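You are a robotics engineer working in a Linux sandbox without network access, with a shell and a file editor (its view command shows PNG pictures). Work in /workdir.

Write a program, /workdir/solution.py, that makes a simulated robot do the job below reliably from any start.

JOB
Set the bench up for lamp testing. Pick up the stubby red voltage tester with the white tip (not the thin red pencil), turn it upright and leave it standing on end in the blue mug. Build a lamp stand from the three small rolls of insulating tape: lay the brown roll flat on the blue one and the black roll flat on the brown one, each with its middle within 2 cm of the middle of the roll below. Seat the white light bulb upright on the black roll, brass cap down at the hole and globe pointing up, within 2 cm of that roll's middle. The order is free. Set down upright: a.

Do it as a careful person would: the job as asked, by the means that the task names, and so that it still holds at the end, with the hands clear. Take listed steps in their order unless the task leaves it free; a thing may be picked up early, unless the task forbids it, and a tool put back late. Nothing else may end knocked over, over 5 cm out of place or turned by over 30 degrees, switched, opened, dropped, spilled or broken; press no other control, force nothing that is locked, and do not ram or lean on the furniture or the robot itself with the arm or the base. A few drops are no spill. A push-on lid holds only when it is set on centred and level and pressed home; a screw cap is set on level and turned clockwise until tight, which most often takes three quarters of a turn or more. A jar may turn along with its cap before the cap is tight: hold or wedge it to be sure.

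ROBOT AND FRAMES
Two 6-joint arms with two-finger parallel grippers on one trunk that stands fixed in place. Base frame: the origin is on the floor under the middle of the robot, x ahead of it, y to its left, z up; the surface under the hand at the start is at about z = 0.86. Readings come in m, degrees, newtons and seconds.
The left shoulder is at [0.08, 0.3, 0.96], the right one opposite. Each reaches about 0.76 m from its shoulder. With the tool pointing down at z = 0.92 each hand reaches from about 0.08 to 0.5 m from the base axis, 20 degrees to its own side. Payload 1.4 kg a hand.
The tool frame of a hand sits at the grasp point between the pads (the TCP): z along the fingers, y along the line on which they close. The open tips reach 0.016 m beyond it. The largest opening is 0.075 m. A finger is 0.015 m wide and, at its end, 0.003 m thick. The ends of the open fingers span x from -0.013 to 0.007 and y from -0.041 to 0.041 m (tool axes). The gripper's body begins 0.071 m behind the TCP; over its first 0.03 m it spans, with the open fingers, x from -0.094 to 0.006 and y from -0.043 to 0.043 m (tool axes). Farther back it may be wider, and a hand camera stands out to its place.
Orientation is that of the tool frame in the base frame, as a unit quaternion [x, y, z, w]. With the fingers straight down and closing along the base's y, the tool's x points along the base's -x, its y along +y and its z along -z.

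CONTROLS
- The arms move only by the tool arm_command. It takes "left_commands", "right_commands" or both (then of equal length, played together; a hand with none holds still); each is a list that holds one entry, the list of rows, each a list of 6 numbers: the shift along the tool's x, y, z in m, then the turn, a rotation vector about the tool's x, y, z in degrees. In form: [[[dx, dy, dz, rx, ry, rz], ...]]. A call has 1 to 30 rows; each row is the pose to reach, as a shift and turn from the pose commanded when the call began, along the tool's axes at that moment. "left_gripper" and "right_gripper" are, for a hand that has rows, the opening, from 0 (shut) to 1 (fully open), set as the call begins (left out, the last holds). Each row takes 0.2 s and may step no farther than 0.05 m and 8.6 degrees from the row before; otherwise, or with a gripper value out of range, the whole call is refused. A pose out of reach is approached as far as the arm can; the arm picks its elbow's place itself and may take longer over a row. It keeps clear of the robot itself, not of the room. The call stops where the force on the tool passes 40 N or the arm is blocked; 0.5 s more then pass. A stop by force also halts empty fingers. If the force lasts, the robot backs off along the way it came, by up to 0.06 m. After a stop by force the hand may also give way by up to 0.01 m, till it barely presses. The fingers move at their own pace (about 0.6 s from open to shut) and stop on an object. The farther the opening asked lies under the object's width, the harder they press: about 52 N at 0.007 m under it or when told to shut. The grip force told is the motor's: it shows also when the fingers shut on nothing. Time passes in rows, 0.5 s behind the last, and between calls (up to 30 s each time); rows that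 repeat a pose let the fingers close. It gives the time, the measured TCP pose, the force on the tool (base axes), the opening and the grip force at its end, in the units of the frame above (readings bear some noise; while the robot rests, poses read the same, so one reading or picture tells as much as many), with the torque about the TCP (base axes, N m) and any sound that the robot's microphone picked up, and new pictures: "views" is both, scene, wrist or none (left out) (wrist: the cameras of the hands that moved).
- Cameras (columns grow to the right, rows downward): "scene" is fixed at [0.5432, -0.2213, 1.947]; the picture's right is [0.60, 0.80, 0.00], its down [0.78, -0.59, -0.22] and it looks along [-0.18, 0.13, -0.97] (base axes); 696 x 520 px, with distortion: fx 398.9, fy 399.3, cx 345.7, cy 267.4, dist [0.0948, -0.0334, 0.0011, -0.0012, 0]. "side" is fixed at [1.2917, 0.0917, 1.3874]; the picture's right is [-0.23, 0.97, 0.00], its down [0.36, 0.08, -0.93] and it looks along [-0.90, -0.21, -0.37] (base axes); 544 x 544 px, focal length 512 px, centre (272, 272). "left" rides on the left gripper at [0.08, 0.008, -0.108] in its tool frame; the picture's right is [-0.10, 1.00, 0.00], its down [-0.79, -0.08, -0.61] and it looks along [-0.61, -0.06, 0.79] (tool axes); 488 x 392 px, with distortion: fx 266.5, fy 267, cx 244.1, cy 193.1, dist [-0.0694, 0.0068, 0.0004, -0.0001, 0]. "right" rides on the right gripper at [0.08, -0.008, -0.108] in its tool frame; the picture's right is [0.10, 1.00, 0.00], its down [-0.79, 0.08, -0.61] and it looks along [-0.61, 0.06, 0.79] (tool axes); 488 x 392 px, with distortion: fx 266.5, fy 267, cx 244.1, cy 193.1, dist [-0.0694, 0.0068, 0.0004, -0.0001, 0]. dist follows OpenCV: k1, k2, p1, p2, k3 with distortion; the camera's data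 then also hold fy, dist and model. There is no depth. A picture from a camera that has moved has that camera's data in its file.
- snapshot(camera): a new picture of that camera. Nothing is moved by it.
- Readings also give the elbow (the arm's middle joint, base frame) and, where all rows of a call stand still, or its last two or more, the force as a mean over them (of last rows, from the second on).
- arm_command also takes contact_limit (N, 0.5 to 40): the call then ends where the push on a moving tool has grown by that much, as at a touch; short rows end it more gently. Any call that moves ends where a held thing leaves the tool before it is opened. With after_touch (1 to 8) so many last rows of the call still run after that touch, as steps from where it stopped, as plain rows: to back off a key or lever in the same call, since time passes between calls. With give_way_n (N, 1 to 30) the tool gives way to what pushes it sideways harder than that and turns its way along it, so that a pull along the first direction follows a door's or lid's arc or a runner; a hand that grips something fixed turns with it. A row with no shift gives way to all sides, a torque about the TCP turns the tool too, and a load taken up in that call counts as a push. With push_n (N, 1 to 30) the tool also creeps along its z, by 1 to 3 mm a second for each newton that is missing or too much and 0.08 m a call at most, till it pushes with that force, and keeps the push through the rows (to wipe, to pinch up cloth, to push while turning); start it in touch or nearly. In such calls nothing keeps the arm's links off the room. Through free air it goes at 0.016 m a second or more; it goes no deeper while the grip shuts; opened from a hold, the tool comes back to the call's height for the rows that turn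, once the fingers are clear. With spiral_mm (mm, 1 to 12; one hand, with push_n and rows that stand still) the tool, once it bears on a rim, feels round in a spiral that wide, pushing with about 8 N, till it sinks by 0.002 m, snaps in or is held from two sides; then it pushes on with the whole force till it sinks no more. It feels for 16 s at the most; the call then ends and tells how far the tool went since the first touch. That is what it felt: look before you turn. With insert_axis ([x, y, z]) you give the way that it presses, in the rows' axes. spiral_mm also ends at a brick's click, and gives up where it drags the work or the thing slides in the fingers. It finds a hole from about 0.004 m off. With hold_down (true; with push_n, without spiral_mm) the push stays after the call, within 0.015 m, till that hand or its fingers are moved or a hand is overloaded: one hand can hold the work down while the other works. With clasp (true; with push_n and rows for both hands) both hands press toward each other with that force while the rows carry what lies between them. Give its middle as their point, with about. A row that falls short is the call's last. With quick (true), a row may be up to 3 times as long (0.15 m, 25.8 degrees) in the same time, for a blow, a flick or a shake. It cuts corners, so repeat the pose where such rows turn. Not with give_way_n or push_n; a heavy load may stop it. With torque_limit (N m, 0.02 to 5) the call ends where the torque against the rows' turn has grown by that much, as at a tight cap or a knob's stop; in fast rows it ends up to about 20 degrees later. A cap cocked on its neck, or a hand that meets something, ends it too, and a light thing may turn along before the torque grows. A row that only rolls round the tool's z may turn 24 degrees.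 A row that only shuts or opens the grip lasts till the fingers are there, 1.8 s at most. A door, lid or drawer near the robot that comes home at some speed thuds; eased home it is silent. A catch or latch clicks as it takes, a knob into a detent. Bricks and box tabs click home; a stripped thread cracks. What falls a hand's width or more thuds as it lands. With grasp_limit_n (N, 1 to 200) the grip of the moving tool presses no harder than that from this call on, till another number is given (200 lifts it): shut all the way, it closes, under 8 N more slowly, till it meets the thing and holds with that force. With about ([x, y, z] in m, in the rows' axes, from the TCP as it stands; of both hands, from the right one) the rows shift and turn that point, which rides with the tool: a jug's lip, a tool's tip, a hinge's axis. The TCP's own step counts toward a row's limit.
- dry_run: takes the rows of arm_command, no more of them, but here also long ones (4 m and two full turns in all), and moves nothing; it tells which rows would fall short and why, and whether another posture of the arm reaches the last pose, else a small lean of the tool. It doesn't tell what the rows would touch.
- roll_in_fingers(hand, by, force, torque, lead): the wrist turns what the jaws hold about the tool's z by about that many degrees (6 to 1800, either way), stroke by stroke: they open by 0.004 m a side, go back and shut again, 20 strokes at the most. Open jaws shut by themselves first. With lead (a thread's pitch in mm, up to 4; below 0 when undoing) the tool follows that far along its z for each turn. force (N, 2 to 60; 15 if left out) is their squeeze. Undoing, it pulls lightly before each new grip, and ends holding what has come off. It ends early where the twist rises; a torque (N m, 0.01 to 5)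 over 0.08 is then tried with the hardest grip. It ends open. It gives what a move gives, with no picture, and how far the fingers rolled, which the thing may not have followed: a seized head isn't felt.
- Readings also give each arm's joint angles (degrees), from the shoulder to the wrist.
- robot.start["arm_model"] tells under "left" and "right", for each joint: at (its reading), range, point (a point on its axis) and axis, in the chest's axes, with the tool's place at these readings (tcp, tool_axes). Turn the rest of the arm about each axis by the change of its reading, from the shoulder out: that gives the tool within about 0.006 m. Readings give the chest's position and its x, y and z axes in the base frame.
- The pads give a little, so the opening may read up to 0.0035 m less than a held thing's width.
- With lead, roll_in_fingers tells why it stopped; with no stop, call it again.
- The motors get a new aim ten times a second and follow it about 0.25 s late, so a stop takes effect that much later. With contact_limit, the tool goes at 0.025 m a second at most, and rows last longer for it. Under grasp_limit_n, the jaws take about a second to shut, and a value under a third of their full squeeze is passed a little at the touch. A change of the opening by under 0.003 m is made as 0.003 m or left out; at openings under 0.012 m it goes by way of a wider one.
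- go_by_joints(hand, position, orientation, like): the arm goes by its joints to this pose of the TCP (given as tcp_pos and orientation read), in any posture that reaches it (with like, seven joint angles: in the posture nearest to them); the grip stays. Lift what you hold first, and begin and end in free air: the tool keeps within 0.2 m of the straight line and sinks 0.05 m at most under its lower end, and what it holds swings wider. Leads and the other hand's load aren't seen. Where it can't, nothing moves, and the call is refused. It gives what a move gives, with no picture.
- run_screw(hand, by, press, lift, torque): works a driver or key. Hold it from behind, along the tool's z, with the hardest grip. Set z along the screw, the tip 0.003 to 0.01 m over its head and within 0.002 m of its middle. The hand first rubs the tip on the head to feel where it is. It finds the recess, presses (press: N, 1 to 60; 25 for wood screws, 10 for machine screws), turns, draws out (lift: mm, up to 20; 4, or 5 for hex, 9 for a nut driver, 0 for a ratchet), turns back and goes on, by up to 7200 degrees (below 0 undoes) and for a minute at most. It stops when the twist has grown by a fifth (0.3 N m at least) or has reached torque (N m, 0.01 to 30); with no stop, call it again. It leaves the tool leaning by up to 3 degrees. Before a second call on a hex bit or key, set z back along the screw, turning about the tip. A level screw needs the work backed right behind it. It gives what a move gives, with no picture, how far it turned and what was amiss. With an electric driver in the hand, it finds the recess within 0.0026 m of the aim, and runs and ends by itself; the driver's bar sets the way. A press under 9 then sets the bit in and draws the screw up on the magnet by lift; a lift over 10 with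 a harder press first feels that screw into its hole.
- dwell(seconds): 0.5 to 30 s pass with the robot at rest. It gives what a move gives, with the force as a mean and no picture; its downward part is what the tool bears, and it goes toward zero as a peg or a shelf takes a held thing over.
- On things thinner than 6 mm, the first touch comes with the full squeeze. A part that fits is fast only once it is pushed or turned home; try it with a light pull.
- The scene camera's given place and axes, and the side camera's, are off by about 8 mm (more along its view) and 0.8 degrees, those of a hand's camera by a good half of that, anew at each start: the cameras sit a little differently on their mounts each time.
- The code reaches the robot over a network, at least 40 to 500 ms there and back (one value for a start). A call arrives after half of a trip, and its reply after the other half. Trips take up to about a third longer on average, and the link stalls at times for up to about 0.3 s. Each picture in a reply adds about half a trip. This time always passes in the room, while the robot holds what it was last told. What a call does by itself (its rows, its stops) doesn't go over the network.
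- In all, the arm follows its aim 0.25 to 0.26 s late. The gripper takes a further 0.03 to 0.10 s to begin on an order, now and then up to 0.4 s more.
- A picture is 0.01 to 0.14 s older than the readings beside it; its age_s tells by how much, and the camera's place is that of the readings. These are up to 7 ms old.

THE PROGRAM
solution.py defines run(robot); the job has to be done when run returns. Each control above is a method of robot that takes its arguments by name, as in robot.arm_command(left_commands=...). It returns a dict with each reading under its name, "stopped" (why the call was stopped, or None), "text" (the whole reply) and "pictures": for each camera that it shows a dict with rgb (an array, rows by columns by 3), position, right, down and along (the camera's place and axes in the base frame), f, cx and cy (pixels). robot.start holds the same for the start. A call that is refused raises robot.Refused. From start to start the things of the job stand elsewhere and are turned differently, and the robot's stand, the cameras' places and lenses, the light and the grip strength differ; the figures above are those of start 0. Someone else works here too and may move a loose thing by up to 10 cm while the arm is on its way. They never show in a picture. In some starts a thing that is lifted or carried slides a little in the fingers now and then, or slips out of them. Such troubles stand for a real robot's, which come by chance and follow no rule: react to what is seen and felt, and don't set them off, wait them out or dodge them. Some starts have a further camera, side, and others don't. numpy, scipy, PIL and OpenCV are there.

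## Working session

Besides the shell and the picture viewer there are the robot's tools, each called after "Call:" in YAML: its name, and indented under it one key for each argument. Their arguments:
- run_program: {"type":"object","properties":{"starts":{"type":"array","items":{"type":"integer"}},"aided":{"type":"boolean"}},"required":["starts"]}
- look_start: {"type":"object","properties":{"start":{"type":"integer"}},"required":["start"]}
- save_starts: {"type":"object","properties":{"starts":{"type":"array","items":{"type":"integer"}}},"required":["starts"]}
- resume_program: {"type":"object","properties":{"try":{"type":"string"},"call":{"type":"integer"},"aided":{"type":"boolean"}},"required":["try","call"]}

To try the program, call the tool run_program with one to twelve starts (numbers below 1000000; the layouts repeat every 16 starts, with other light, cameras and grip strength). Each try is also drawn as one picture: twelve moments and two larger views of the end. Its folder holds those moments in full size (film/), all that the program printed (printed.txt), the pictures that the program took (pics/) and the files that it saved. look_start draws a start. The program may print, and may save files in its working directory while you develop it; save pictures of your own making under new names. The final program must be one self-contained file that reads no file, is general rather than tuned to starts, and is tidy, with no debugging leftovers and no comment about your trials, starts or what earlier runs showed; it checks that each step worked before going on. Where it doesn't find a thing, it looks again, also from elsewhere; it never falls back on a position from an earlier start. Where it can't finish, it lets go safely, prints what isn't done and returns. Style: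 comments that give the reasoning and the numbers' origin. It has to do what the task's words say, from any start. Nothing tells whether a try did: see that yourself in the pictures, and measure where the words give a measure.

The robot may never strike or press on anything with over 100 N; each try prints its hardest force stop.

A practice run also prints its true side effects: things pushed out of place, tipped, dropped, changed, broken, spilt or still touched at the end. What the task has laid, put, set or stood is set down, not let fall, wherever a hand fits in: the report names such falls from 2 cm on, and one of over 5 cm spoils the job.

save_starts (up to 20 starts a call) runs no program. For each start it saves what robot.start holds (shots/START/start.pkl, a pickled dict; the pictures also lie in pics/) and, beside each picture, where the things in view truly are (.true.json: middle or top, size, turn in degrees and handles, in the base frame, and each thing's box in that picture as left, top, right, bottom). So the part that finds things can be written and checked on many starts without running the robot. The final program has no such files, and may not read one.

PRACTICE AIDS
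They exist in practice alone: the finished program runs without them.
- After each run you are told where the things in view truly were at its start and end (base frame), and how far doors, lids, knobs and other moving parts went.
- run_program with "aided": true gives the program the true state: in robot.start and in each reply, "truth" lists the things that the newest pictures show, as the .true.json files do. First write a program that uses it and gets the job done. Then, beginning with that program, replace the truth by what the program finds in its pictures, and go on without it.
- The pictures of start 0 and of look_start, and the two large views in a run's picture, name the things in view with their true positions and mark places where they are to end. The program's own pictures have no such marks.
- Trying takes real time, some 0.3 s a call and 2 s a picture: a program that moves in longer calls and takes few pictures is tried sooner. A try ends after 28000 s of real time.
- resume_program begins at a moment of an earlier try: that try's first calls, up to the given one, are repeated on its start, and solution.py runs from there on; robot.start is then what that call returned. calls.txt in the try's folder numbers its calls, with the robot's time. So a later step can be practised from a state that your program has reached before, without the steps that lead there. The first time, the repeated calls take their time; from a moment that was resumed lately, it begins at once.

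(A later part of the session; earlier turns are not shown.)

```bash
cd /workdir/dev; cat p3_hand.py p4_bench.py
```

```text
# ----------------------------------------------------------------------------- a hand

class Trouble(Exception):
    """A step did not go as planned. The bench is then surveyed anew and the step begun again."""


OPEN = 0.075                               # the largest opening
PAD = np.array([-0.002, 0.0, 0.006])       # the middle of the fingers' last 2 cm, in the tool frame
# Friction makes each joint trail its command by about these degrees: half the play that its reading
# shows between a slow move there and back. The shoulder also sags a little under the arm's weight.
TRAIL = np.array([0.15, 0.55, 0.2, 0.2, 0.22, 0.22])
SAG = np.array([0.0, 0.2, 0.0, 0.0, 0.0, 0.0])
FINGER_BALLS = 6                           # so many of the first balls below may come down to the bench


def hand_balls(width):
    """Balls (x, y, z, radius) in the tool frame that enclose fingers, body, camera and wrist."""
    y = width / 2
    paired = [(-0.001, y + 0.002, 0.008, 0.008), (-0.008, y + 0.004, -0.012, 0.014),
              (-0.014, y + 0.006, -0.036, 0.02), (-0.01, y + 0.015, -0.063, 0.02),
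              (-0.046, y + 0.011, -0.052, 0.022), (-0.082, y + 0.017, -0.058, 0.02),
              (-0.025, 0.035, -0.1, 0.033), (-0.065, 0.035, -0.1, 0.033), (0.083, 0.012, -0.117, 0.022)]
    single = [(0.04, 0.0, -0.135, 0.025), (-0.044, 0.0, -0.16, 0.045)]
    return np.array([(x, side * y, z, r) for x, y, z, r in paired for side in (-1, 1)] + single)


def placed(balls, pose):
    """Balls of a frame, in the frame in which that has this pose."""
    return np.c_[pose.apply(balls[:, :3]), balls[:, 3]]


class Hand:
    """One arm with its gripper and camera. Its poses are those in the bench's frame, which is
    the base frame as the scene camera sees it. The motors' readings are off from that by
    `shift` and `twist`, which each look at known things brings up to date."""

    def __init__(self, robot, name):
        self.robot, self.name = robot, name
        self.arm = Arm(robot.start, name)
        self.shot, self.wood = robot.start["pictures"][name], None
        self.mount, self.mount_score, self.gallery = nominal_mount(name), 0.0, [self.shot]
        self.load, self.hold = None, None        # the held thing's name and its pose in the tool frame
        self.note(robot.start)
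        self.shift, self.twist = np.zeros(3), np.zeros(3)
        # Their covariance: readings and scene camera together are off by some 15 mm and 3 degrees.
        self.doubt, self.doubt_at = np.diag([0.015] * 3 + [math.radians(3)] * 3) ** 2, self.reading
        self.stand_still()
        # Swung aside and drawn in, the arm hides nothing of the bench from the scene camera.
        self.parking = self.arm.from_polar([65 if name == "left" else -65, 0.3, TABLE + 0.16, 15, 0, 0])

    def note(self, reply):
        """Takes this hand's readings from a reply."""
        self.reading = Pose(reply[self.name + "_tcp_pos"],
                            Rotation.from_quat(reply[self.name + "_orientation"]).as_matrix())
        self.width, self.angles = reply[self.name + "_gripper_width"], reply[self.name + "_joint angles"]

    def stand_still(self):
        """Takes the pose as read for the one commanded."""
        self.aim = self.reading        # the pose last commanded, from which rows count
        self.wish = self.reading       # the same before friction was allowed for
        self.lead = np.zeros(6)        # how far each joint's command is ahead of the wish
        self.lag = np.zeros(3)         # what the wish has to add to the goal, as settling found out

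    def regain_aim(self):
        """After a call that ended early it is not known from which pose rows count, and a degree
        of that makes a centimetre across the bench. A move by joints to where the hand is sets it."""
        self.stand_still()
        with contextlib.suppress(self.robot.Refused):
            self.note(self.robot.go_by_joints(hand=self.name, position=self.aim.p.tolist(), like=list(self.angles),
                                              orientation=Rotation.from_matrix(self.aim.R).as_quat().tolist()))

    def grow_doubt(self):
        """The errors change with the posture: by a few per cent of each move and turn. Being a few
        millimetres and degrees in any posture, they cannot change by much more than that."""
        moved = np.linalg.norm(self.reading.p - self.doubt_at.p)
        turned = np.linalg.norm(turn_vector(self.reading.R @ self.doubt_at.R.T))
        metres = min(0.002 + 0.025 * moved + 0.008 * turned, 0.008)
        radians = min(0.005 + 0.03 * moved + 0.03 * turned, 0.04)
        self.doubt, self.doubt_at = self.doubt + np.diag([metres] * 3 + [radians] * 3) ** 2, self.reading

    def yaw(self, pose):
        """The twist comes from the joints, so it turns with the arm's first axis."""
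        return about(2, self.arm.head_to(pose.p))

    @property
    def pose(self):
        return Pose(self.reading.p + self.shift, turn(self.yaw(self.reading) @ self.twist) @ self.reading.R)

    def as_read(self, pose):
        """What the motors read when the hand is at this pose."""
        return Pose(pose.p - self.shift, turn(-self.yaw(pose) @ self.twist) @ pose.R)

    def correct(self, shift, twist):
        self.shift = self.shift + shift
        self.twist = self.twist + self.yaw(self.reading).T @ twist

    def slack(self, pose):
        return self.arm.slack(self.as_read(pose))

    def spare_reach(self, pose):
        return self.arm.joints(self.as_read(pose))[1]

    def within_reach(self, pose):
        """The pose, if need be tipped back about the bottom of its load, 3 degrees at a time. That
        adds reach, and takes the wrist's pitch off its stop."""
        pivot = pose.p.copy()
        if self.load:
            pivot[2] = (pose @ self.hold).apply(SHAPES[self.load].corners())[:, 2].min()
        tip_back = Pose(pivot, turn(math.radians(3) * level(self.arm.head_to(pivot) - 90))) @ Pose(-pivot)
        for _ in range(15):
            q, spare = self.arm.joints(self.as_read(pose))
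            if spare < 0.014 or q[3] > Arm.HIGH[3] - 4:
                pose = tip_back @ pose
        return pose

    def balls(self, pose, width=None):
        """Balls that enclose the hand at this pose, the motor of its swing joint and the forearm."""
        q = self.arm.joints(pose)[0]
        elbow, wrist, _ = self.arm.links(q)
        motor = pose.apply(-Arm.WRIST_TO_TCP - about(2, -q[5]) @ [0.055, 0.0, 0.0])
        arm = np.c_[np.vstack([motor, np.linspace(wrist, elbow, 5)]), [0.036] + [0.045] * 5]
        return np.vstack([placed(hand_balls(self.width if width is None else width), pose), arm])

    def command(self, path, **options):
        """One call through these poses, given as read. Raises Trouble if it ends early or the load is lost."""
        back = self.aim.inverse()
        rows = [[*(back @ pose).p.tolist(), *np.degrees(turn_vector((back @ pose).R)).tolist()] for pose in path]
        try:
            reply = self.robot.arm_command(**{self.name + "_commands": [rows]}, **options)
        except self.robot.Refused as refusal:
            self.wish = self.aim
            raise Trouble(f"a move was refused: {refusal}") from refusal
        before, self.aim = self.width, path[-1]
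        self.note(reply)
        stopped = reply["stopped"] or ("a pose was out of reach" if "out of reach" in reply["text"] else "")
        if stopped:
            self.regain_aim()
        if self.load and (self.width < 0.5 * before or "left the tool" in stopped):
            lost, self.load = self.load, None
            raise Trouble(f"the {lost} slipped out of the fingers")
        if stopped:
            raise Trouble(f"the {self.name} arm did not get there ({stopped})")
        return reply

    def move(self, *goals, step=0.025):
        """Goes through the goals. Each joint's command leads by its trail, on the side it turns to."""
        wishes = [self.wish]
        for goal in goals:
            wishes += self.arm.between(wishes[-1], self.as_read(goal).shifted(self.lag), step)
        angles, path = [self.arm.joints(wish)[0] for wish in wishes], []
        for before, q in zip(angles, angles[1:] + angles[-1:]):
            self.lead = np.clip(self.lead + 8 * (q - before), -TRAIL, TRAIL)      # it changes sides within 0.15 degrees
            path.append(self.arm.links(np.clip(q + self.lead - SAG, Arm.LOW + 1, Arm.HIGH - 1))[2])
        self.wish = wishes[-1]
        for first in range(0, len(path), 30):        # a call takes 30 rows
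            self.command(path[first:first + 30])

    def settle(self, goal, height=(-0.002, 0.002), tries=4):
        """Goes slowly to the goal, then adds what is still missing to the wish, till the hand is
        within 1.2 mm along the jaws, 2.5 mm across them and in the given range of height. The
        addition is capped, so that the soft arm presses only lightly on whatever stops it early."""
        jaws = unit(goal.R[:, 1] * [1, 1, 0])
        axes = np.array([jaws, np.cross(UP, jaws), UP])
        low, high = np.array([[-0.0012, -0.0025, height[0]], [0.0012, 0.0025, height[1]]])
        self.move(goal, step=0.007)
        for _ in range(tries):
            off = axes @ (self.pose.p - goal.p)
            off *= (off < low) | (off > high)
            if not off.any():
                break
            self.lag = np.clip(self.lag - off @ axes, -0.018, 0.018)
            self.move(goal, step=0.003)

    def grip(self, width, **options):
        """Sets the opening. Three rows at rest cover the 0.6 s that the fingers take."""
        self.command([self.aim] * 3, **{self.name + "_gripper": width / OPEN}, **options)

    def shoot(self):
        """Takes a new picture. The first ones with open fingers also serve to measure the camera's
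        mount, till the fingertips fit well."""
        self.shot = self.command([self.aim], views="wrist")["pictures"][self.name]
        self.grow_doubt()
        if self.mount_score < 0.65 and self.width > OPEN - 0.002 and len(self.gallery) < 5:
            self.gallery.append(self.shot)
            mount, score = measure_mount(self.name, self.gallery, OPEN)
            if score > max(self.mount_score, 0.35):
                self.mount, self.mount_score = mount, score

    def picture(self):
        """The last picture, without the parts that the hand itself covers."""
        picture = Picture(self.shot, self.pose @ self.mount, self.wood, shade=0.9)
        self.wood = picture.wood
        for part in finger_parts(self.width) + [GRIPPER_BODY]:
            picture.block(self.pose.apply(part))
        return picture


# ----------------------------------------------------------------------------- the bench

ROLLS = ("blue roll", "brown roll", "black roll")
# A 4 cm grid over all of the bench that the arms reach.
WORK_AREA = list(itertools.product(np.arange(0.3, 0.87, 0.04), np.arange(-0.58, 0.59, 0.04)))
# A thing in full view scores 0.6 to 1, its look-alikes no more than 0.35. Where it is expected,
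# half hidden by fingers or against a cluttered room, a score of 0.3 confirms it.
SURE, SEEN, CONFIRMED = 0.6, 0.45, 0.3
NEARBY = 0.14        # someone may move a thing by 10 cm; the rest is one step of the grid


def is_upright(pose):
    return pose.R[2, 2] > 0.7


def rest_poses(name, places, z, fallen, spins=(0, 90, 180, 270), step=12):
    """The ways in which a thing may rest at these places: as it belongs, or fallen over too."""
    shape, poses = SHAPES[name], []
    for x, y in places:
        if name != "tester":
            poses.append(standing(x, y, z))
        if name == "tester" or (fallen and shape.lying):
            poses += [lying(shape, x, y, head, spin) for head in range(0, 360, step)
                      for spin in (spins if name == "tester" and fallen else (0,))]
    return poses


def fit_slack(pose, metres, height, degrees):
    """How far a fit may stray: a lying thing may also have any heading."""
    turns = [degrees, degrees, 0.01] if is_upright(pose) else np.where(abs(pose.R[2]) > 0.7, 10, degrees)
    return [metres, metres, height, *turns]


class Bench:
    """Where the things are, and the looks that keep this up to date."""

    def __init__(self, robot, hands):
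        self.robot, self.hands = robot, hands
        self.things = {}
        self.scene, self.bare = None, None      # the last picture of the whole bench, and its bare wood
        self.handled = set()                    # things that may have fallen, and so may lie in any way

    # ------------------------------------------------------------------ what follows from the poses

    def loose(self):
        """The things that rest in the open: not held, not under another and not in the mug."""
        held = [hand.load for hand in self.hands]
        return [name for name in self.things if name not in held and not self.above(name)
                and not (name == "tester" and is_upright(self.things[name]))]

    def above(self, name):
        """The things that rest on a roll."""
        base, held = self.things[name], [hand.load for hand in self.hands]
        return [other for other, pose in self.things.items() if name in ROLLS and other not in held
                and apart(pose.p, base.p) < 0.045 and pose.p[2] > base.p[2] + 0.6 * ROLL_H]

    def below(self, name):
        """The rolls that a thing rests on, from the top down."""
        rolls = [roll for roll in ROLLS if roll in self.things and name in self.above(roll)]
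        return sorted(rolls, key=lambda roll: -self.things[roll].p[2])

    def at_rest(self, name, pose):
        """The pose in which a thing found about here would rest: level, on the bench or a roll."""
        shape, centre = SHAPES[name], middle(SHAPES[name], pose)
        if not is_upright(pose):
            spin = -90 * round(heading(pose.R[2]) / 90) if name == "tester" else 0
            return lying(shape, *centre[:2], heading(pose.R[:, 2]), spin)
        higher = self.above(name) if name in self.things and apart(self.things[name].p, centre) < 0.02 else []
        tops = [self.things[other].p[2] + ROLL_H for other in ROLLS if other != name and other in self.things
                and other not in higher and apart(self.things[other].p, centre) < ROLL_R
                and all(hand.load != other for hand in self.hands)]
        return Pose([*centre[:2], max(tops, default=TABLE)], about(2, heading(pose.R[:, 0])))

    def balls(self, but=()):
        """Balls that fill the things which stand on the bench, to keep clear of."""
        held = [hand.load for hand in self.hands]
        balls = [[[0.0, 0.0, 0.0, 0.0]]]       # never empty
        balls += [placed(SHAPES[name].balls, pose) for name, pose in self.things.items()
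                  if name not in but and name not in held]
        if "tester" in self.things and "tester" not in held and is_upright(self.things["tester"]):
            balls.append(placed(ring(0.025, 0.125, 0.03, 6), self.things["mug"]))     # it may lean any way
        return np.vstack(balls)

    def is_bare(self, points):
        """Whether the scene camera last saw bare wood at all these points of the bench."""
        at = self.scene.pixels(self.scene.project(points))
        return self.bare[at].min() > 0.4

    # ------------------------------------------------------------------ the scene camera

    def survey(self, reach=None):
        """Finds the things in the scene picture: all of them anywhere, with the arms parked, or the
        loose ones within `reach`. One that is not seen keeps its place. Returns those seen."""
        picture = Picture(self.robot.snapshot(camera="scene")["pictures"]["scene"])
        for hand in self.hands:
            for ball in hand.balls(hand.pose):
                picture.block(drum((ball[3] + 0.02, 0.0))[::4] + ball[:3])
        seen = []
        for name in self.loose() if reach else SHAPES:
            if name == "tester" and not reach and self.red_in_mug(picture):
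                self.things[name] = self.things["mug"].shifted(MUG_FLOOR * UP)
            elif pose := self.locate(picture, name, reach):
                self.update(picture, name, pose)
            elif reach and self.is_gone(picture, name):
                raise Trouble(f"the {name} has been moved")
            else:
                continue
            seen.append(name)
        if not reach:
            self.scene, self.bare = picture, cv2.medianBlur(picture.colours["wood"], 5) * picture.clear
        return seen

    def locate(self, picture, name, reach):
        """A thing's pose in the scene picture, or None. It may merely be hidden, so it is taken to
        be elsewhere only if its noted place is bare, or if the find is a sure one."""
        known, shape = self.things.get(name), SHAPES[name]
        pose, score, gone = None, 0.0, True
        if known and not (name == "tester" and is_upright(known)):
            pose, score = search(picture, shape, [known], 0.01, fit_slack(known, 0.02, 0.001, 0.1), known)
            gone = self.is_gone(picture, name)
        if score < SURE:
            places = [place for place in WORK_AREA if not reach or apart(place, middle(shape, known)) < reach]
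            other, better = self.find(picture, name, places, TABLE, 0.021, 0.001, 0.1)
            if better > max(score + 0.1, SEEN if gone else SURE):
                return other
        return pose if score > (SURE if reach else SEEN) else None

    def update(self, picture, name, pose):
        """The scene camera has the last word on a thing that it sees over 1 cm from its noted place.
        The hands may have aligned themselves by that place, so their doubt grows, most along the miss."""
        sight_line = picture.pose.p - middle(SHAPES[name], pose)
        rise = self.at_rest(name, pose).p[2] - pose.p[2]      # if it turns out to rest on a roll, or not
        pose = self.at_rest(name, pose.shifted(sight_line * rise / sight_line[2]))
        known, ends = self.things.get(name), along_axis(0.0, SHAPES[name].height)
        if known is None or np.linalg.norm(known.apply(ends) - pose.apply(ends), axis=1).max() > 0.01:
            self.things[name] = self.turned_to_handle(picture, pose) if name == "mug" else pose
            miss = np.r_[(pose.p - (known or pose).p)[:2], np.zeros(4)]
            for hand in self.hands:
                hand.doubt = hand.doubt + np.diag([0.008, 0.008, 0, 0, 0, 0]) ** 2 + np.outer(miss, miss) / 9

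    def is_gone(self, picture, name):
        """Whether the picture shows bare wood over most of a thing's noted place."""
        at = picture.pixels(picture.project(self.things[name].apply(SHAPES[name].balls[:, :3])))
        return (picture.colours["wood"] * picture.clear)[at].mean() > 0.6

    def find(self, picture, name, places, z, span, height, degrees):
        """The best fit of a thing resting near any of these places. Nothing is known of it but its
        looks, so nearly all of it has to be in view."""
        guesses = rest_poses(name, places, z, name in self.handled)
        groups = [[pose for pose in guesses if is_upright(pose) == up] for up in (True, False)]
        return max((search(picture, SHAPES[name], group, span, fit_slack(group[0], 0.02, height, degrees), in_view=0.8)
                    for group in groups if group), key=lambda result: result[1], default=(None, 0.0))

    @staticmethod
    def turned_to_handle(picture, mug):
        """The handle is the blue that sticks out of the mug's outline."""
        body = cv2.convexHull(picture.project(mug.apply(SHAPES["mug"].corners())).astype(np.float32))

        def evidence(pose):
            uv = picture.project(pose.apply(HANDLE))
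            outside = np.array([cv2.pointPolygonTest(body, tuple(p), True) < -1.5 for p in uv.tolist()])
            at = picture.pixels(uv)
            return (outside * picture.clear[at] * (picture.colours["glazed"][at] - 0.4)).sum()

        return max([mug] + [Pose(mug.p, about(2, head)) for head in range(0, 360, 6)], key=evidence)

    def red_in_mug(self, picture):
        """Whether the tester's red shows in the mug's mouth. Even its bare end would fill 5 % of it."""
        if "mug" not in self.things:
            return False
        x, y = np.meshgrid(*[np.arange(-MUG_R, MUG_R, 0.002)] * 2)
        mouth = np.c_[x.ravel(), y.ravel(), np.full(x.size, MUG_H)][np.hypot(x, y).ravel() < 0.9 * MUG_R]
        return picture.colours["red"][picture.pixels(picture.project(self.things["mug"].apply(mouth)))].mean() > 0.01

    # ------------------------------------------------------------------ the hands' cameras

    def view(self, hand, name=None, without=()):
        """The hand's last picture, less what hides the named thing: the load, things that are
        clearly nearer to the camera, and those listed."""
        picture, poses = hand.picture(), dict(self.things)
        if hand.load:
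            poses[hand.load] = hand.pose @ hand.hold
        away = {other: np.linalg.norm(middle(SHAPES[other], pose) - picture.pose.p) for other, pose in poses.items()}
        for other, pose in poses.items():
            nearer = away[other] < away.get(name, 0.0) - 0.04 and not (other == "tester" and is_upright(pose))
            if other != name and (other == hand.load or nearer or other in without):
                for corners, _ in SHAPES[other].parts:
                    picture.block(pose.apply(corners))
        return picture

    def check_hold(self, hand):
        """Measures how the held thing sits in the fingers: it settles as they shut, and may slide
        along them or swing between the pads. Where the picture does not tell, the last hold stays."""
        picture, shape = self.view(hand, hand.load), SHAPES[hand.load]
        tool, pad = hand.pose, Pose(PAD)
        guesses = [tool @ pad @ Pose([0, 0, d], about(1, degrees)) @ pad.inverse() @ hand.hold
                   for d in (0.0, -0.007, 0.007) for degrees in (0, -10, 10, -20, 20)]
        slack = [0.008] * 3 + [6, 6, 2 if shape.details else 0.01]
        pose, score = search(picture, shape, guesses, 0.012, slack, tool @ hand.hold)
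        # Against a cluttered room a fit that is not sure has to beat the last hold by half.
        if score < np.clip(1.5 * match(picture, shape, tool @ hand.hold, 0.3)[0], CONFIRMED, SURE):
            return
        hold = tool.inverse() @ pose
        slide = (hold @ hand.hold.inverse()).apply(PAD) - PAD
        if abs(slide[1]) < 0.004 and np.linalg.norm(slide) < 0.02:      # not into a pad, nor past its 2 cm
            hand.hold = hold

    def sight(self, hand, picture, name, leeway=0.0):
        """Fits a thing near where it should be: within three deviations of the hand's alignment."""
        known = self.things[name]
        shift, twist = (math.sqrt(hand.doubt.diagonal()[axes].max()) for axes in (slice(3), slice(3, 5)))
        error = np.clip(leeway + math.hypot(shift, twist * np.linalg.norm(known.p - hand.pose.p)), 0.005, 0.014)
        guesses = [known.shifted(d * error * picture.pose.R[:, 2]) for d in (0.0, -0.8, 0.8, -1.6, 1.6)]
        slack = fit_slack(known, 1.6 * error, 1.6 * error, 1.2 + math.degrees(twist))
        return search(picture, SHAPES[name], guesses, 3 * error, slack, known)

    def look_at(self, hand, name, around=False):
        """Looks for a thing in the hand's last picture, where it should be or also all around that,
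        aligns the hand by it and by the others in view, and notes where it is. Returns how far it
        lies from where it was thought to be, or None if it is not seen."""
        picture, shape, known = self.view(hand, name), SHAPES[name], self.things[name]
        pose, score = self.sight(hand, picture, name)
        if around and score < SURE:
            steps = np.arange(-0.12, 0.121, 0.03)       # someone may have moved it by 10 cm
            places = [middle(shape, known)[:2] + (x, y) for x in steps for y in steps]
            other, better = self.find(picture, name, places, known.p[2], 0.018, 0.02, 6.0)
            pose, score = (other, better) if better > max(score + 0.15, SURE) else (pose, score)
        if score < CONFIRMED:
            return None
        if score < SEEN:       # too poor a view to measure anything by
            return 0.0 if np.linalg.norm(middle(shape, pose) - middle(shape, known)) < 0.012 else None
        sightings = {}
        for other in self.loose():
            if other != name and np.linalg.norm(self.things[other].p - picture.pose.p) < 0.4:
                sightings[other] = self.sight(hand, picture, other)
        before = hand.pose
        self.align(hand, {name: pose, **{other: seen for other, (seen, score) in sightings.items() if score > 0.7}})
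        self.accept(hand, name, hand.pose @ before.inverse() @ pose)
        return apart(middle(shape, known), middle(shape, self.things[name]))

    def inspect(self, hand, pile):
        """Measures in one picture how the things of a pile, named from the top down, lie to each
        other. The lowest one that is seen keeps its noted place."""
        noted, seen = dict(self.things), []
        for name in pile:
            pose, score = self.sight(hand, self.view(hand, name, seen), name, leeway=0.0 if seen else 0.004)
            if score < (SEEN if len(seen) > 1 else CONFIRMED):
                break
            self.things[name] = pose
            seen.append(name)
        if not seen:
            raise Trouble(f"the {pile[0]} is not where it was set down")
        shift = (noted[seen[-1]].p - self.things[seen[-1]].p) * (len(seen) > 1)
        for name in seen[1:]:
            self.things[name] = Pose([*(self.things[name].p + shift)[:2], noted[name].p[2]])
        hand.correct(shift, np.zeros(3))
        self.accept(hand, pile[0], self.things[pile[0]].shifted(shift))

    def scan(self, hand, name):
        """Searches all of the bench that the hand's camera shows."""
        if name in self.things and self.look_at(hand, name) is not None:
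            return True
        pose, score = self.find(self.view(hand), name, WORK_AREA, TABLE, 0.024, 0.015, 4.0)
        if score > SURE:
            self.things[name] = self.at_rest(name, pose)
        return score > SURE

    def align(self, hand, sightings):
        """Kalman update of the hand's shift and twist: the things seen should be level, at their
        height and at their known places. A miss of over three deviations means that the thing
        itself has changed, and does not count. A fit is good to about 2 mm and 2 % of its distance."""
        step = np.zeros(6)
        for name, pose in sightings.items():
            shape, known = SHAPES[name], self.things[name]
            lever, miss = middle(shape, pose) - hand.pose.p, middle(shape, known) - middle(shape, pose)
            moves, distance = np.c_[np.eye(3), np.cross(lever, np.eye(3))], np.linalg.norm(lever)
            tilt = np.cross(pose.R @ self.at_rest(name, pose).R.T @ UP, UP)
            measures = [(np.eye(6)[3:5], tilt[:2], math.radians(shape.tilt_error + 5 * distance))]
            if is_upright(known) == is_upright(pose):
                measures += [(moves[axes], miss[axes], 0.002 + 0.02 * distance) for axes in (slice(2, 3), slice(2))]
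            for rows, value, error in measures:
                surprise = value - rows @ step
                weight = np.linalg.inv(rows @ hand.doubt @ rows.T + error ** 2 * np.eye(len(rows)))
                if surprise @ weight @ surprise < 3.2 ** 2:
                    gain = hand.doubt @ rows.T @ weight
                    step, hand.doubt = step + gain @ surprise, hand.doubt - gain @ rows @ hand.doubt
        hand.correct(step[:3], step[3:])

    def accept(self, hand, name, pose):
        """Notes a thing's pose. If it is nearly at rest, it is; the height left over is the hand's error."""
        shape, rest = SHAPES[name], self.at_rest(name, pose)
        rise = middle(shape, rest)[2] - middle(shape, pose)[2]
        if abs(rise) < 0.012 and angle_between(pose.R[:, 2], rest.R[:, 2]) < 6:
            hand.correct(rise * UP, np.zeros(3))
            pose = rest
        if name == "mug":
            pose = Pose(pose.p, self.things[name].R)
        self.things[name] = pose
```

```bash
cd /workdir/dev; cat p5_plan.py
```

```text
# ----------------------------------------------------------------------------- planning

@dataclass
class Grip:
    """How a kind of thing is held: always across its axis, `height` above its foot."""
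    height: float
    width: float
    opening: float
    force: float         # newtons
    entry: float         # from this far back the open fingers are clear of it
    lean: float          # the angle between fingers and axis that shows it best to the camera
    flat: bool = False   # whether the pads meet flat sides

    def creep(self, slew):
        """Jaws that come slewed to flat sides turn the thing square about the edge of a pad, and so
        end nearer to its tip: by half its width and a finger's thickness, times the slew's tangent."""
        return self.flat * (self.width / 2 + 0.003) * abs(math.tan(math.radians(slew)))


# A roll is taken low, with the tips just off its underside. The bulb is taken gently at its
# widest ring. The tester is taken far from its switch, and so near the tip that the fingers
# stay above the mug's rim while its butt stands on the mug's floor.
ROLL_GRIP = Grip(0.0145, 2 * ROLL_R, OPEN, 25.0, 0.04, 25.0)
GRIPS = {"brown roll": ROLL_GRIP, "black roll": ROLL_GRIP, "blue roll": ROLL_GRIP,
         "bulb": Grip(BULB_WAIST - 0.002, 2 * BULB_R, OPEN, 15.0, 0.06, 30.0),
         "tester": Grip(0.104, TESTER_W - 0.002, 0.040, 45.0, 0.04, 80.0, flat=True)}
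BASES = {"tester": "mug", "brown roll": "blue roll", "black roll": "brown roll", "bulb": "black roll"}
# A grip's style: the angle between the fingers and the thing's axis, and the side that the camera is on.
STYLES = [(lean, flip) for lean in range(0, 151, 5) for flip in (0, 180)]
SAFE_HEIGHT = TABLE + MUG_H + 0.02      # above the mug and the bulb, wherever they may have been put
SPINS = np.arange(0, 360, 5)            # the sides from which a hand may come at a thing
SPIN_AXES = np.array([about(2, spin) for spin in SPINS])


@dataclass
class Plan:
    cost: float
    name: str
    hand: Hand
    grasp: Pose          # the tool in the thing's frame
    stop: Pose = None    # where the thing is laid down first, if one grip cannot do the step


def nominal_grasp(name, style):
    """The tool in the thing's frame: fingers at `lean` to its axis, camera toward its foot or flipped."""
    return Pose([0.0, 0.0, GRIPS[name].height], tool_axes(0, style[0], 0, style[1])) @ Pose(-PAD)


def entry_pose(name, tool, share=1.0):
    """Where the last straight move onto a thing begins. It comes in at a slant of at least 48
    degrees, so that a round thing which is a little off is funnelled in, not landed on."""
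    slant = max(0.0, 48 - angle_between(tool.R[:, 2], -UP))
    return tool.shifted(-share * GRIPS[name].entry * tool.R @ about(1, -slant) @ UP)


def hover_height(name, stop):
    """How far over its goal a load is brought: 2 cm, and the tester 3 cm over the mug's rim."""
    return (MUG_H - MUG_FLOOR + 0.03 if name == "tester" and stop is None else 0.02) * UP


def opening_for(name, grasp):
    """Jaws that do not come square to the thing's axis need more room."""
    return min(OPEN, GRIPS[name].opening + 0.1 * abs(grasp.R[2, 1]))


def gaps_between(balls, others):
    """For each ball, the room to the nearest of the others."""
    return (cdist(balls[:, :3], others[:, :3]) - others[:, 3]).min(1) - balls[:, 3]


def is_in_sight(eye, points, balls):
    """For each point, whether the line to it from the eye passes all the balls."""
    lines, centres = points - eye, balls[:, :3] - eye
    lengths = np.linalg.norm(lines, axis=1, keepdims=True)
    along = lines @ centres.T / lengths
    hit = ((centres ** 2).sum(1) - along ** 2 < balls[:, 3] ** 2) & (along > 0) & (along < lengths)
    return ~hit.any(1)


class Planner:
    """Chooses grips, viewpoints and ways that are within reach and clear of the things. The costs
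    of grips are scaled so that each awkwardness (a joint near its stop, a ball of the hand that
    nearly touches, jaws 15 degrees off level) adds about 1; what cannot be done costs infinity."""

    def __init__(self, bench):
        self.bench = bench
        self.failed = []         # tool poses that a hand could not get to, for whatever reason

    def front(self):
        """The bench's edge runs close in front of the nearest things: nothing is carried beyond."""
        return min((pose.p[0] for pose in self.bench.things.values()), default=0.0)

    @staticmethod
    def gaps(hand, pose, obstacles, width=None):
        """For each ball of the hand, the room left to the things and to the bench."""
        balls = hand.balls(pose, width)
        below = balls[:, 2] - balls[:, 3] - TABLE
        below[:FINGER_BALLS] = 1.0
        return np.minimum(below, gaps_between(balls, obstacles))

    def room(self, hand, pose, obstacles):
        """The least room that the hand and what it holds have."""
        room = self.gaps(hand, pose, obstacles).min()
        if hand.load:
            balls = placed(SHAPES[hand.load].balls, pose @ hand.hold)
            room = min(room, gaps_between(balls, obstacles).min(), (balls[:, 2] - balls[:, 3]).min() - TABLE)
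        return room

    def strain(self, hand, poses, obstacles, width, least_slack):
        """A cost for working at these poses: nearness to the arm's limits, to things and to failed grips."""
        cost = sum(4 * ramp(np.linalg.norm(turn_vector(tool.R @ poses[0].R.T)), 0.6, 0.2)
                   for tool in self.failed if apart(tool.p, poses[0].p) < 0.025)
        for pose in poses:
            slack = hand.slack(pose)
            if slack < least_slack:
                return math.inf
            gaps = self.gaps(hand, pose, obstacles, width)
            if gaps.min() < 0.0:
                return math.inf
            cost += ramp(slack, 22, 2) ** 2 + (ramp(gaps, 0.03, 0.0) ** 3).sum()
        swing, roll = hand.arm.polar(poses[0])[4:]
        return cost + (swing / 50) ** 2 + (roll / 150) ** 2

    # ------------------------------------------------------------------ grips

    def picks(self, hand, name, pose, styles, slews=(0,)):
        """The cheapest way to take the thing at this pose in each style: {style: (cost, grasp)}.
        The jaws may come slewed to a lying thing; they then turn it square as they shut."""
        shape, grip, obstacles = SHAPES[name], GRIPS[name], self.bench.balls(but=[name])
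        floor, pivot = pose.apply(shape.corners())[:, 2].min(), pose.apply(grip.height * UP)
        best = {}
        for style, slew in itertools.product(styles, slews):
            nominal = nominal_grasp(name, style)
            slewed = Pose(pivot - grip.creep(slew) * pose.R[:, 2], about(2, slew)) @ Pose(-pivot) @ pose
            axes = pose.R @ SPIN_AXES @ nominal.R
            usable = (axes[:, 2, 2] < -0.3) & (abs(axes[:, 2, 1]) < 0.36)     # from above, jaws about level
            if is_upright(pose):
                usable &= SPINS % 10 == 0
            for spin in SPIN_AXES[usable]:
                tool = slewed @ Pose(np.zeros(3), spin) @ nominal
                opening = opening_for(name, pose.inverse() @ tool)
                lift = max(0.0, floor + 0.003 - tool.apply(np.vstack(finger_parts(opening)))[:, 2].min())
                tool = tool.shifted(lift * UP)       # the tips stay 3 mm above what the thing rests on
                if lift < 0.010:
                    cost = (self.strain(hand, [tool, entry_pose(name, tool)], obstacles, opening, 6)
                            + (lift / 0.005) ** 2 + (tool.R[2, 1] / 0.25) ** 2 + (slew / 20) ** 2
                            + ((style[0] - grip.lean) / 50) ** 2)
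                    if cost < best.get(style, [math.inf])[0]:
                        best[style] = (cost, pose.inverse() @ tool)
        return best

    def goals(self, name, stop=None):
        """The poses in which the thing may be set down, for a hand that comes along their x."""
        if stop is not None:
            spins = SPINS[::2] if is_upright(stop) else (0, 180)
            return [stop @ Pose(np.zeros(3), about(2, spin)) for spin in spins]
        base = self.bench.things[BASES[name]].p
        if name == "tester":
            # Its rounded butt gives it no sure stand, so it is leant away from the hand or toward
            # it, and then has only a centimetre to tip before it rests on the rim.
            foot = base + (MUG_FLOOR + 0.001) * UP
            return [Pose(foot + 0.002 * way * level(head), about(2, head) @ about(1, 7 * way))
                    for head in SPINS[::2] for way in (1, -1)]
        return [Pose(base + ROLL_H * UP, axes) for axes in SPIN_AXES[::2]]

    def placing(self, hand, name, hold, stop=None, least_slack=6):
        """The cheapest way to set down a thing that is held like this: (cost, tool pose)."""
        grasp, obstacles = hold.inverse(), self.bench.balls(but=[name])
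        grasp = Pose(np.zeros(3), about(2, 90 - heading(grasp.R[:, 1]))) @ grasp
        best = (math.inf, None)
        for tool in (goal @ grasp for goal in self.goals(name, stop)):
            cost = self.strain(hand, [tool, entry_pose(name, tool)], obstacles, GRIPS[name].opening, least_slack)
            if cost < best[0] and tool.R[2, 2] < 0.15:
                cost += ramp(hand.spare_reach(tool.shifted(hover_height(name, stop))), 0.03, -0.02)
                best = min(best, (cost, tool), key=lambda entry: entry[0])
        return best

    def is_crowded(self, name, plan):
        """Whether the bulb, which a light touch knocks over, comes within 15 mm of the hand in this
        plan, or stands near enough to be the reason why there is none."""
        things = self.bench.things
        if plan is None:
            return min(apart(things["bulb"].p, things[other].p) for other in (name, BASES[name])) < 0.15
        tools = [things[name] @ plan.grasp, self.placing(plan.hand, name, plan.grasp.inverse(), plan.stop, 0)[1]]
        balls = np.vstack([plan.hand.balls(pose) for tool in tools if tool for pose in (tool, entry_pose(name, tool))])
        return gaps_between(balls, placed(SHAPES["bulb"].balls, things["bulb"])).min() < 0.015

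    def stops(self, name, pose):
        """Bare places on the bench, within 30 cm and 5 cm clear of the other things, where the
        thing could be laid down."""
        shape, others = SHAPES[name], self.bench.balls(but=[name])
        centre, steps, own = middle(shape, pose), np.arange(-0.28, 0.281, 0.04), placed(shape.balls, pose)
        around, front = drum((0.04, TABLE), (0.015, TABLE))[::6], self.front() - 0.02
        for x, y in itertools.product(centre[0] + steps, centre[1] + steps):
            if apart((x, y), centre) > 0.3 or not front < x < 0.75:      # no hand lays it down farther out
                continue
            for stop in rest_poses(name, [(x, y)], TABLE, not is_upright(pose), (0,), 20):
                balls = placed(shape.balls, stop)
                if balls[:, 0].min() > front and (cdist(balls[:, :2], others[:, :2]) - others[:, 3]).min() > 0.05:
                    margin = (balls[:, None, :3] * [1, 1, 0] + around).reshape(-1, 3)
                    margin = margin[(cdist(margin[:, :2], own[:, :2]) - own[:, 3]).min(1) > 0.012]
                    if self.bench.is_bare(margin):
                        yield stop

    def plan(self, name, hands, aside=False):
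        """The best way for one of these hands to do the step with one grip, or else the first half
        of two grips, of which either hand may do the second. `aside` only puts the thing away."""
        pose = self.bench.things[name]
        holds = {style: nominal_grasp(name, style).inverse() for style in STYLES}
        slews = (0,) if is_upright(pose) else range(-45, 46, 15)
        starts = {(hand, style): pick for hand in hands
                  for style, pick in self.picks(hand, name, pose, STYLES, slews).items()}
        ends = {(hand, style): 0.0 if aside else self.placing(hand, name, holds[style])[0]
                for hand in self.bench.hands for style in STYLES}
        plans = [] if aside else [Plan(cost + ends[key], name, key[0], grasp) for key, (cost, grasp) in starts.items()]
        # Two grips cost at least 2 more than the best setting down, so they are worked out only if one is awkward.
        if starts and min((plan.cost for plan in plans), default=math.inf) > min(ends.values()) + 4:
            easy_starts = sorted(starts, key=lambda key: starts[key][0])[:8]
            easy_ends = sorted((key for key in ends if key[1][0] % 20 == 0 and ends[key] < 5), key=ends.get)[:5]
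            ranked = []
            for stop in self.stops(name, pose):
                seconds = [cost + ends[hand, style] for hand, style in easy_ends
                           for cost, _ in self.picks(hand, name, stop, [style]).values()]
                second = min(seconds, default=50 * stop.p[0])       # failing that, at least nearer
                if aside:          # out of the way of the hand's camera, which stands out 16 cm
                    second += 5 * ramp(min(apart(stop.p, other.p) for other in self.bench.things.values()
                                           if other is not pose), 0.2, 0.1)
                ranked.append((2 + second + 3 * apart(stop.p, pose.p), stop))     # a second grip is a risk too
            for rest, stop in sorted(ranked, key=lambda entry: entry[0]):
                for hand, style in easy_starts:
                    cost, grasp = starts[hand, style]
                    if cost + rest < min((plan.cost for plan in plans), default=math.inf):
                        cost += rest + self.placing(hand, name, holds[style], stop)[0]
                        plans.append(Plan(cost, name, hand, grasp, stop))
        return min((plan for plan in plans if plan.cost < math.inf), key=lambda plan: plan.cost, default=None)

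    # ------------------------------------------------------------------ viewpoints and ways

    def viewpoint(self, hand, near, names, margin=0.0, floor=TABLE):
        """A pose close to `near`, with the whole hand above `floor`, from which its camera has the
        named things in view, past the fingers, the load and the other things, even if they are
        `margin` off. A roll is best seen from above. The cost is in metres of detour."""
        bench = self.bench
        picture, obstacles, others = bench.view(hand), bench.balls(), bench.balls(but=names + bench.below(names[0]))
        corners = np.vstack([bench.things[name].apply(SHAPES[name].corners()[::7]) for name in names])
        corners = (corners[:, None] + drum((margin + 0.006, 0.0))[::9]).reshape(-1, 3)
        tops = [bench.things[name].p + ROLL_H * UP for name in names if name in ROLLS]
        start, now, ranked = hand.arm.polar(near), hand.pose, []
        for back, side, up, dip in itertools.product(np.arange(0, 0.19, 0.03), np.arange(-0.12, 0.13, 0.04),
                                                     np.arange(-0.03, 0.16, 0.03), (0, 15, 30, -15)):
            pose = hand.arm.from_polar(start + [math.degrees(side / start[1]), -back, up, -dip, 0, 0])
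            if hand.slack(pose) < 6 or self.lowest(hand, pose) < floor:
                continue
            eye = (pose @ hand.mount).p
            seen = picture.clear[picture.pixels(picture.project((now @ pose.inverse()).apply(corners)))]
            seen = (seen * is_in_sight(eye, corners, others)).mean()
            glancing = ramp(angle_between(unit(eye - tops[0]), UP), 60, 80) if tops else 0.0
            cost = math.hypot(back, side, up) + 0.0015 * abs(dip) + 0.5 * (1 - seen) + 0.1 * glancing
            if hand.load:      # should it slip out, it is to fall a short way, and onto the bench
                cost += up + 5 * max(0.0, self.front() + 0.03 - (pose @ hand.hold).p[0])
            ranked.append((cost, pose))
        for _, pose in sorted(ranked, key=lambda entry: entry[0]):
            if self.room(hand, pose, obstacles) > 0.02:
                return pose
        raise Trouble(f"there is no clear view of the {names[0]}")

    @staticmethod
    def lowest(hand, pose):
        """The height of the lowest point of the hand and its load."""
        balls = placed(hand_balls(hand.width), pose)
        if hand.load:
            balls = np.vstack([balls, placed(SHAPES[hand.load].balls, pose @ hand.hold)])
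        return (balls[:, 2] - balls[:, 3]).min()

    def way(self, hand, goal):
        """Waypoints to the goal: straight if that is clear, else up, across and down. A load stays
        as low as it can. An empty hand goes far only above the mug and the bulb, as they may
        have been moved since they were seen."""
        start, obstacles = hand.pose, self.bench.balls()
        far = not hand.load and apart(start.p, goal.p) > 0.2
        ends = [(pose.p, self.room(hand, pose, obstacles) - 0.002) for pose in (start, goal)]
        ranked = []
        for floor in np.arange(SAFE_HEIGHT if far else TABLE, TABLE + 0.24, 0.02):
            points = [hand.within_reach(pose.shifted(max(0.0, floor - self.lowest(hand, pose)) * UP))
                      for pose in (start, goal)] if floor > TABLE else []
            points = [start] + points + [goal]
            path = [pose for a, b in zip(points, points[1:]) for pose in hand.arm.between(a, b, 0.015)]
            # 2.5 cm of room, but near its ends a way cannot have much more than they have.
            spare = min(self.room(hand, pose, obstacles)
                        - min(0.025, *(room + 0.3 * np.linalg.norm(pose.p - p) for p, room in ends)) for pose in path)
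            if spare >= 0:
                return points[1:]
            ranked.append((spare - 0.02 * (floor - TABLE), points[1:]))
        spare, points = max(ranked, key=lambda entry: entry[0])
        if spare < -0.02:
            raise Trouble("there is no clear way")
        return points
```

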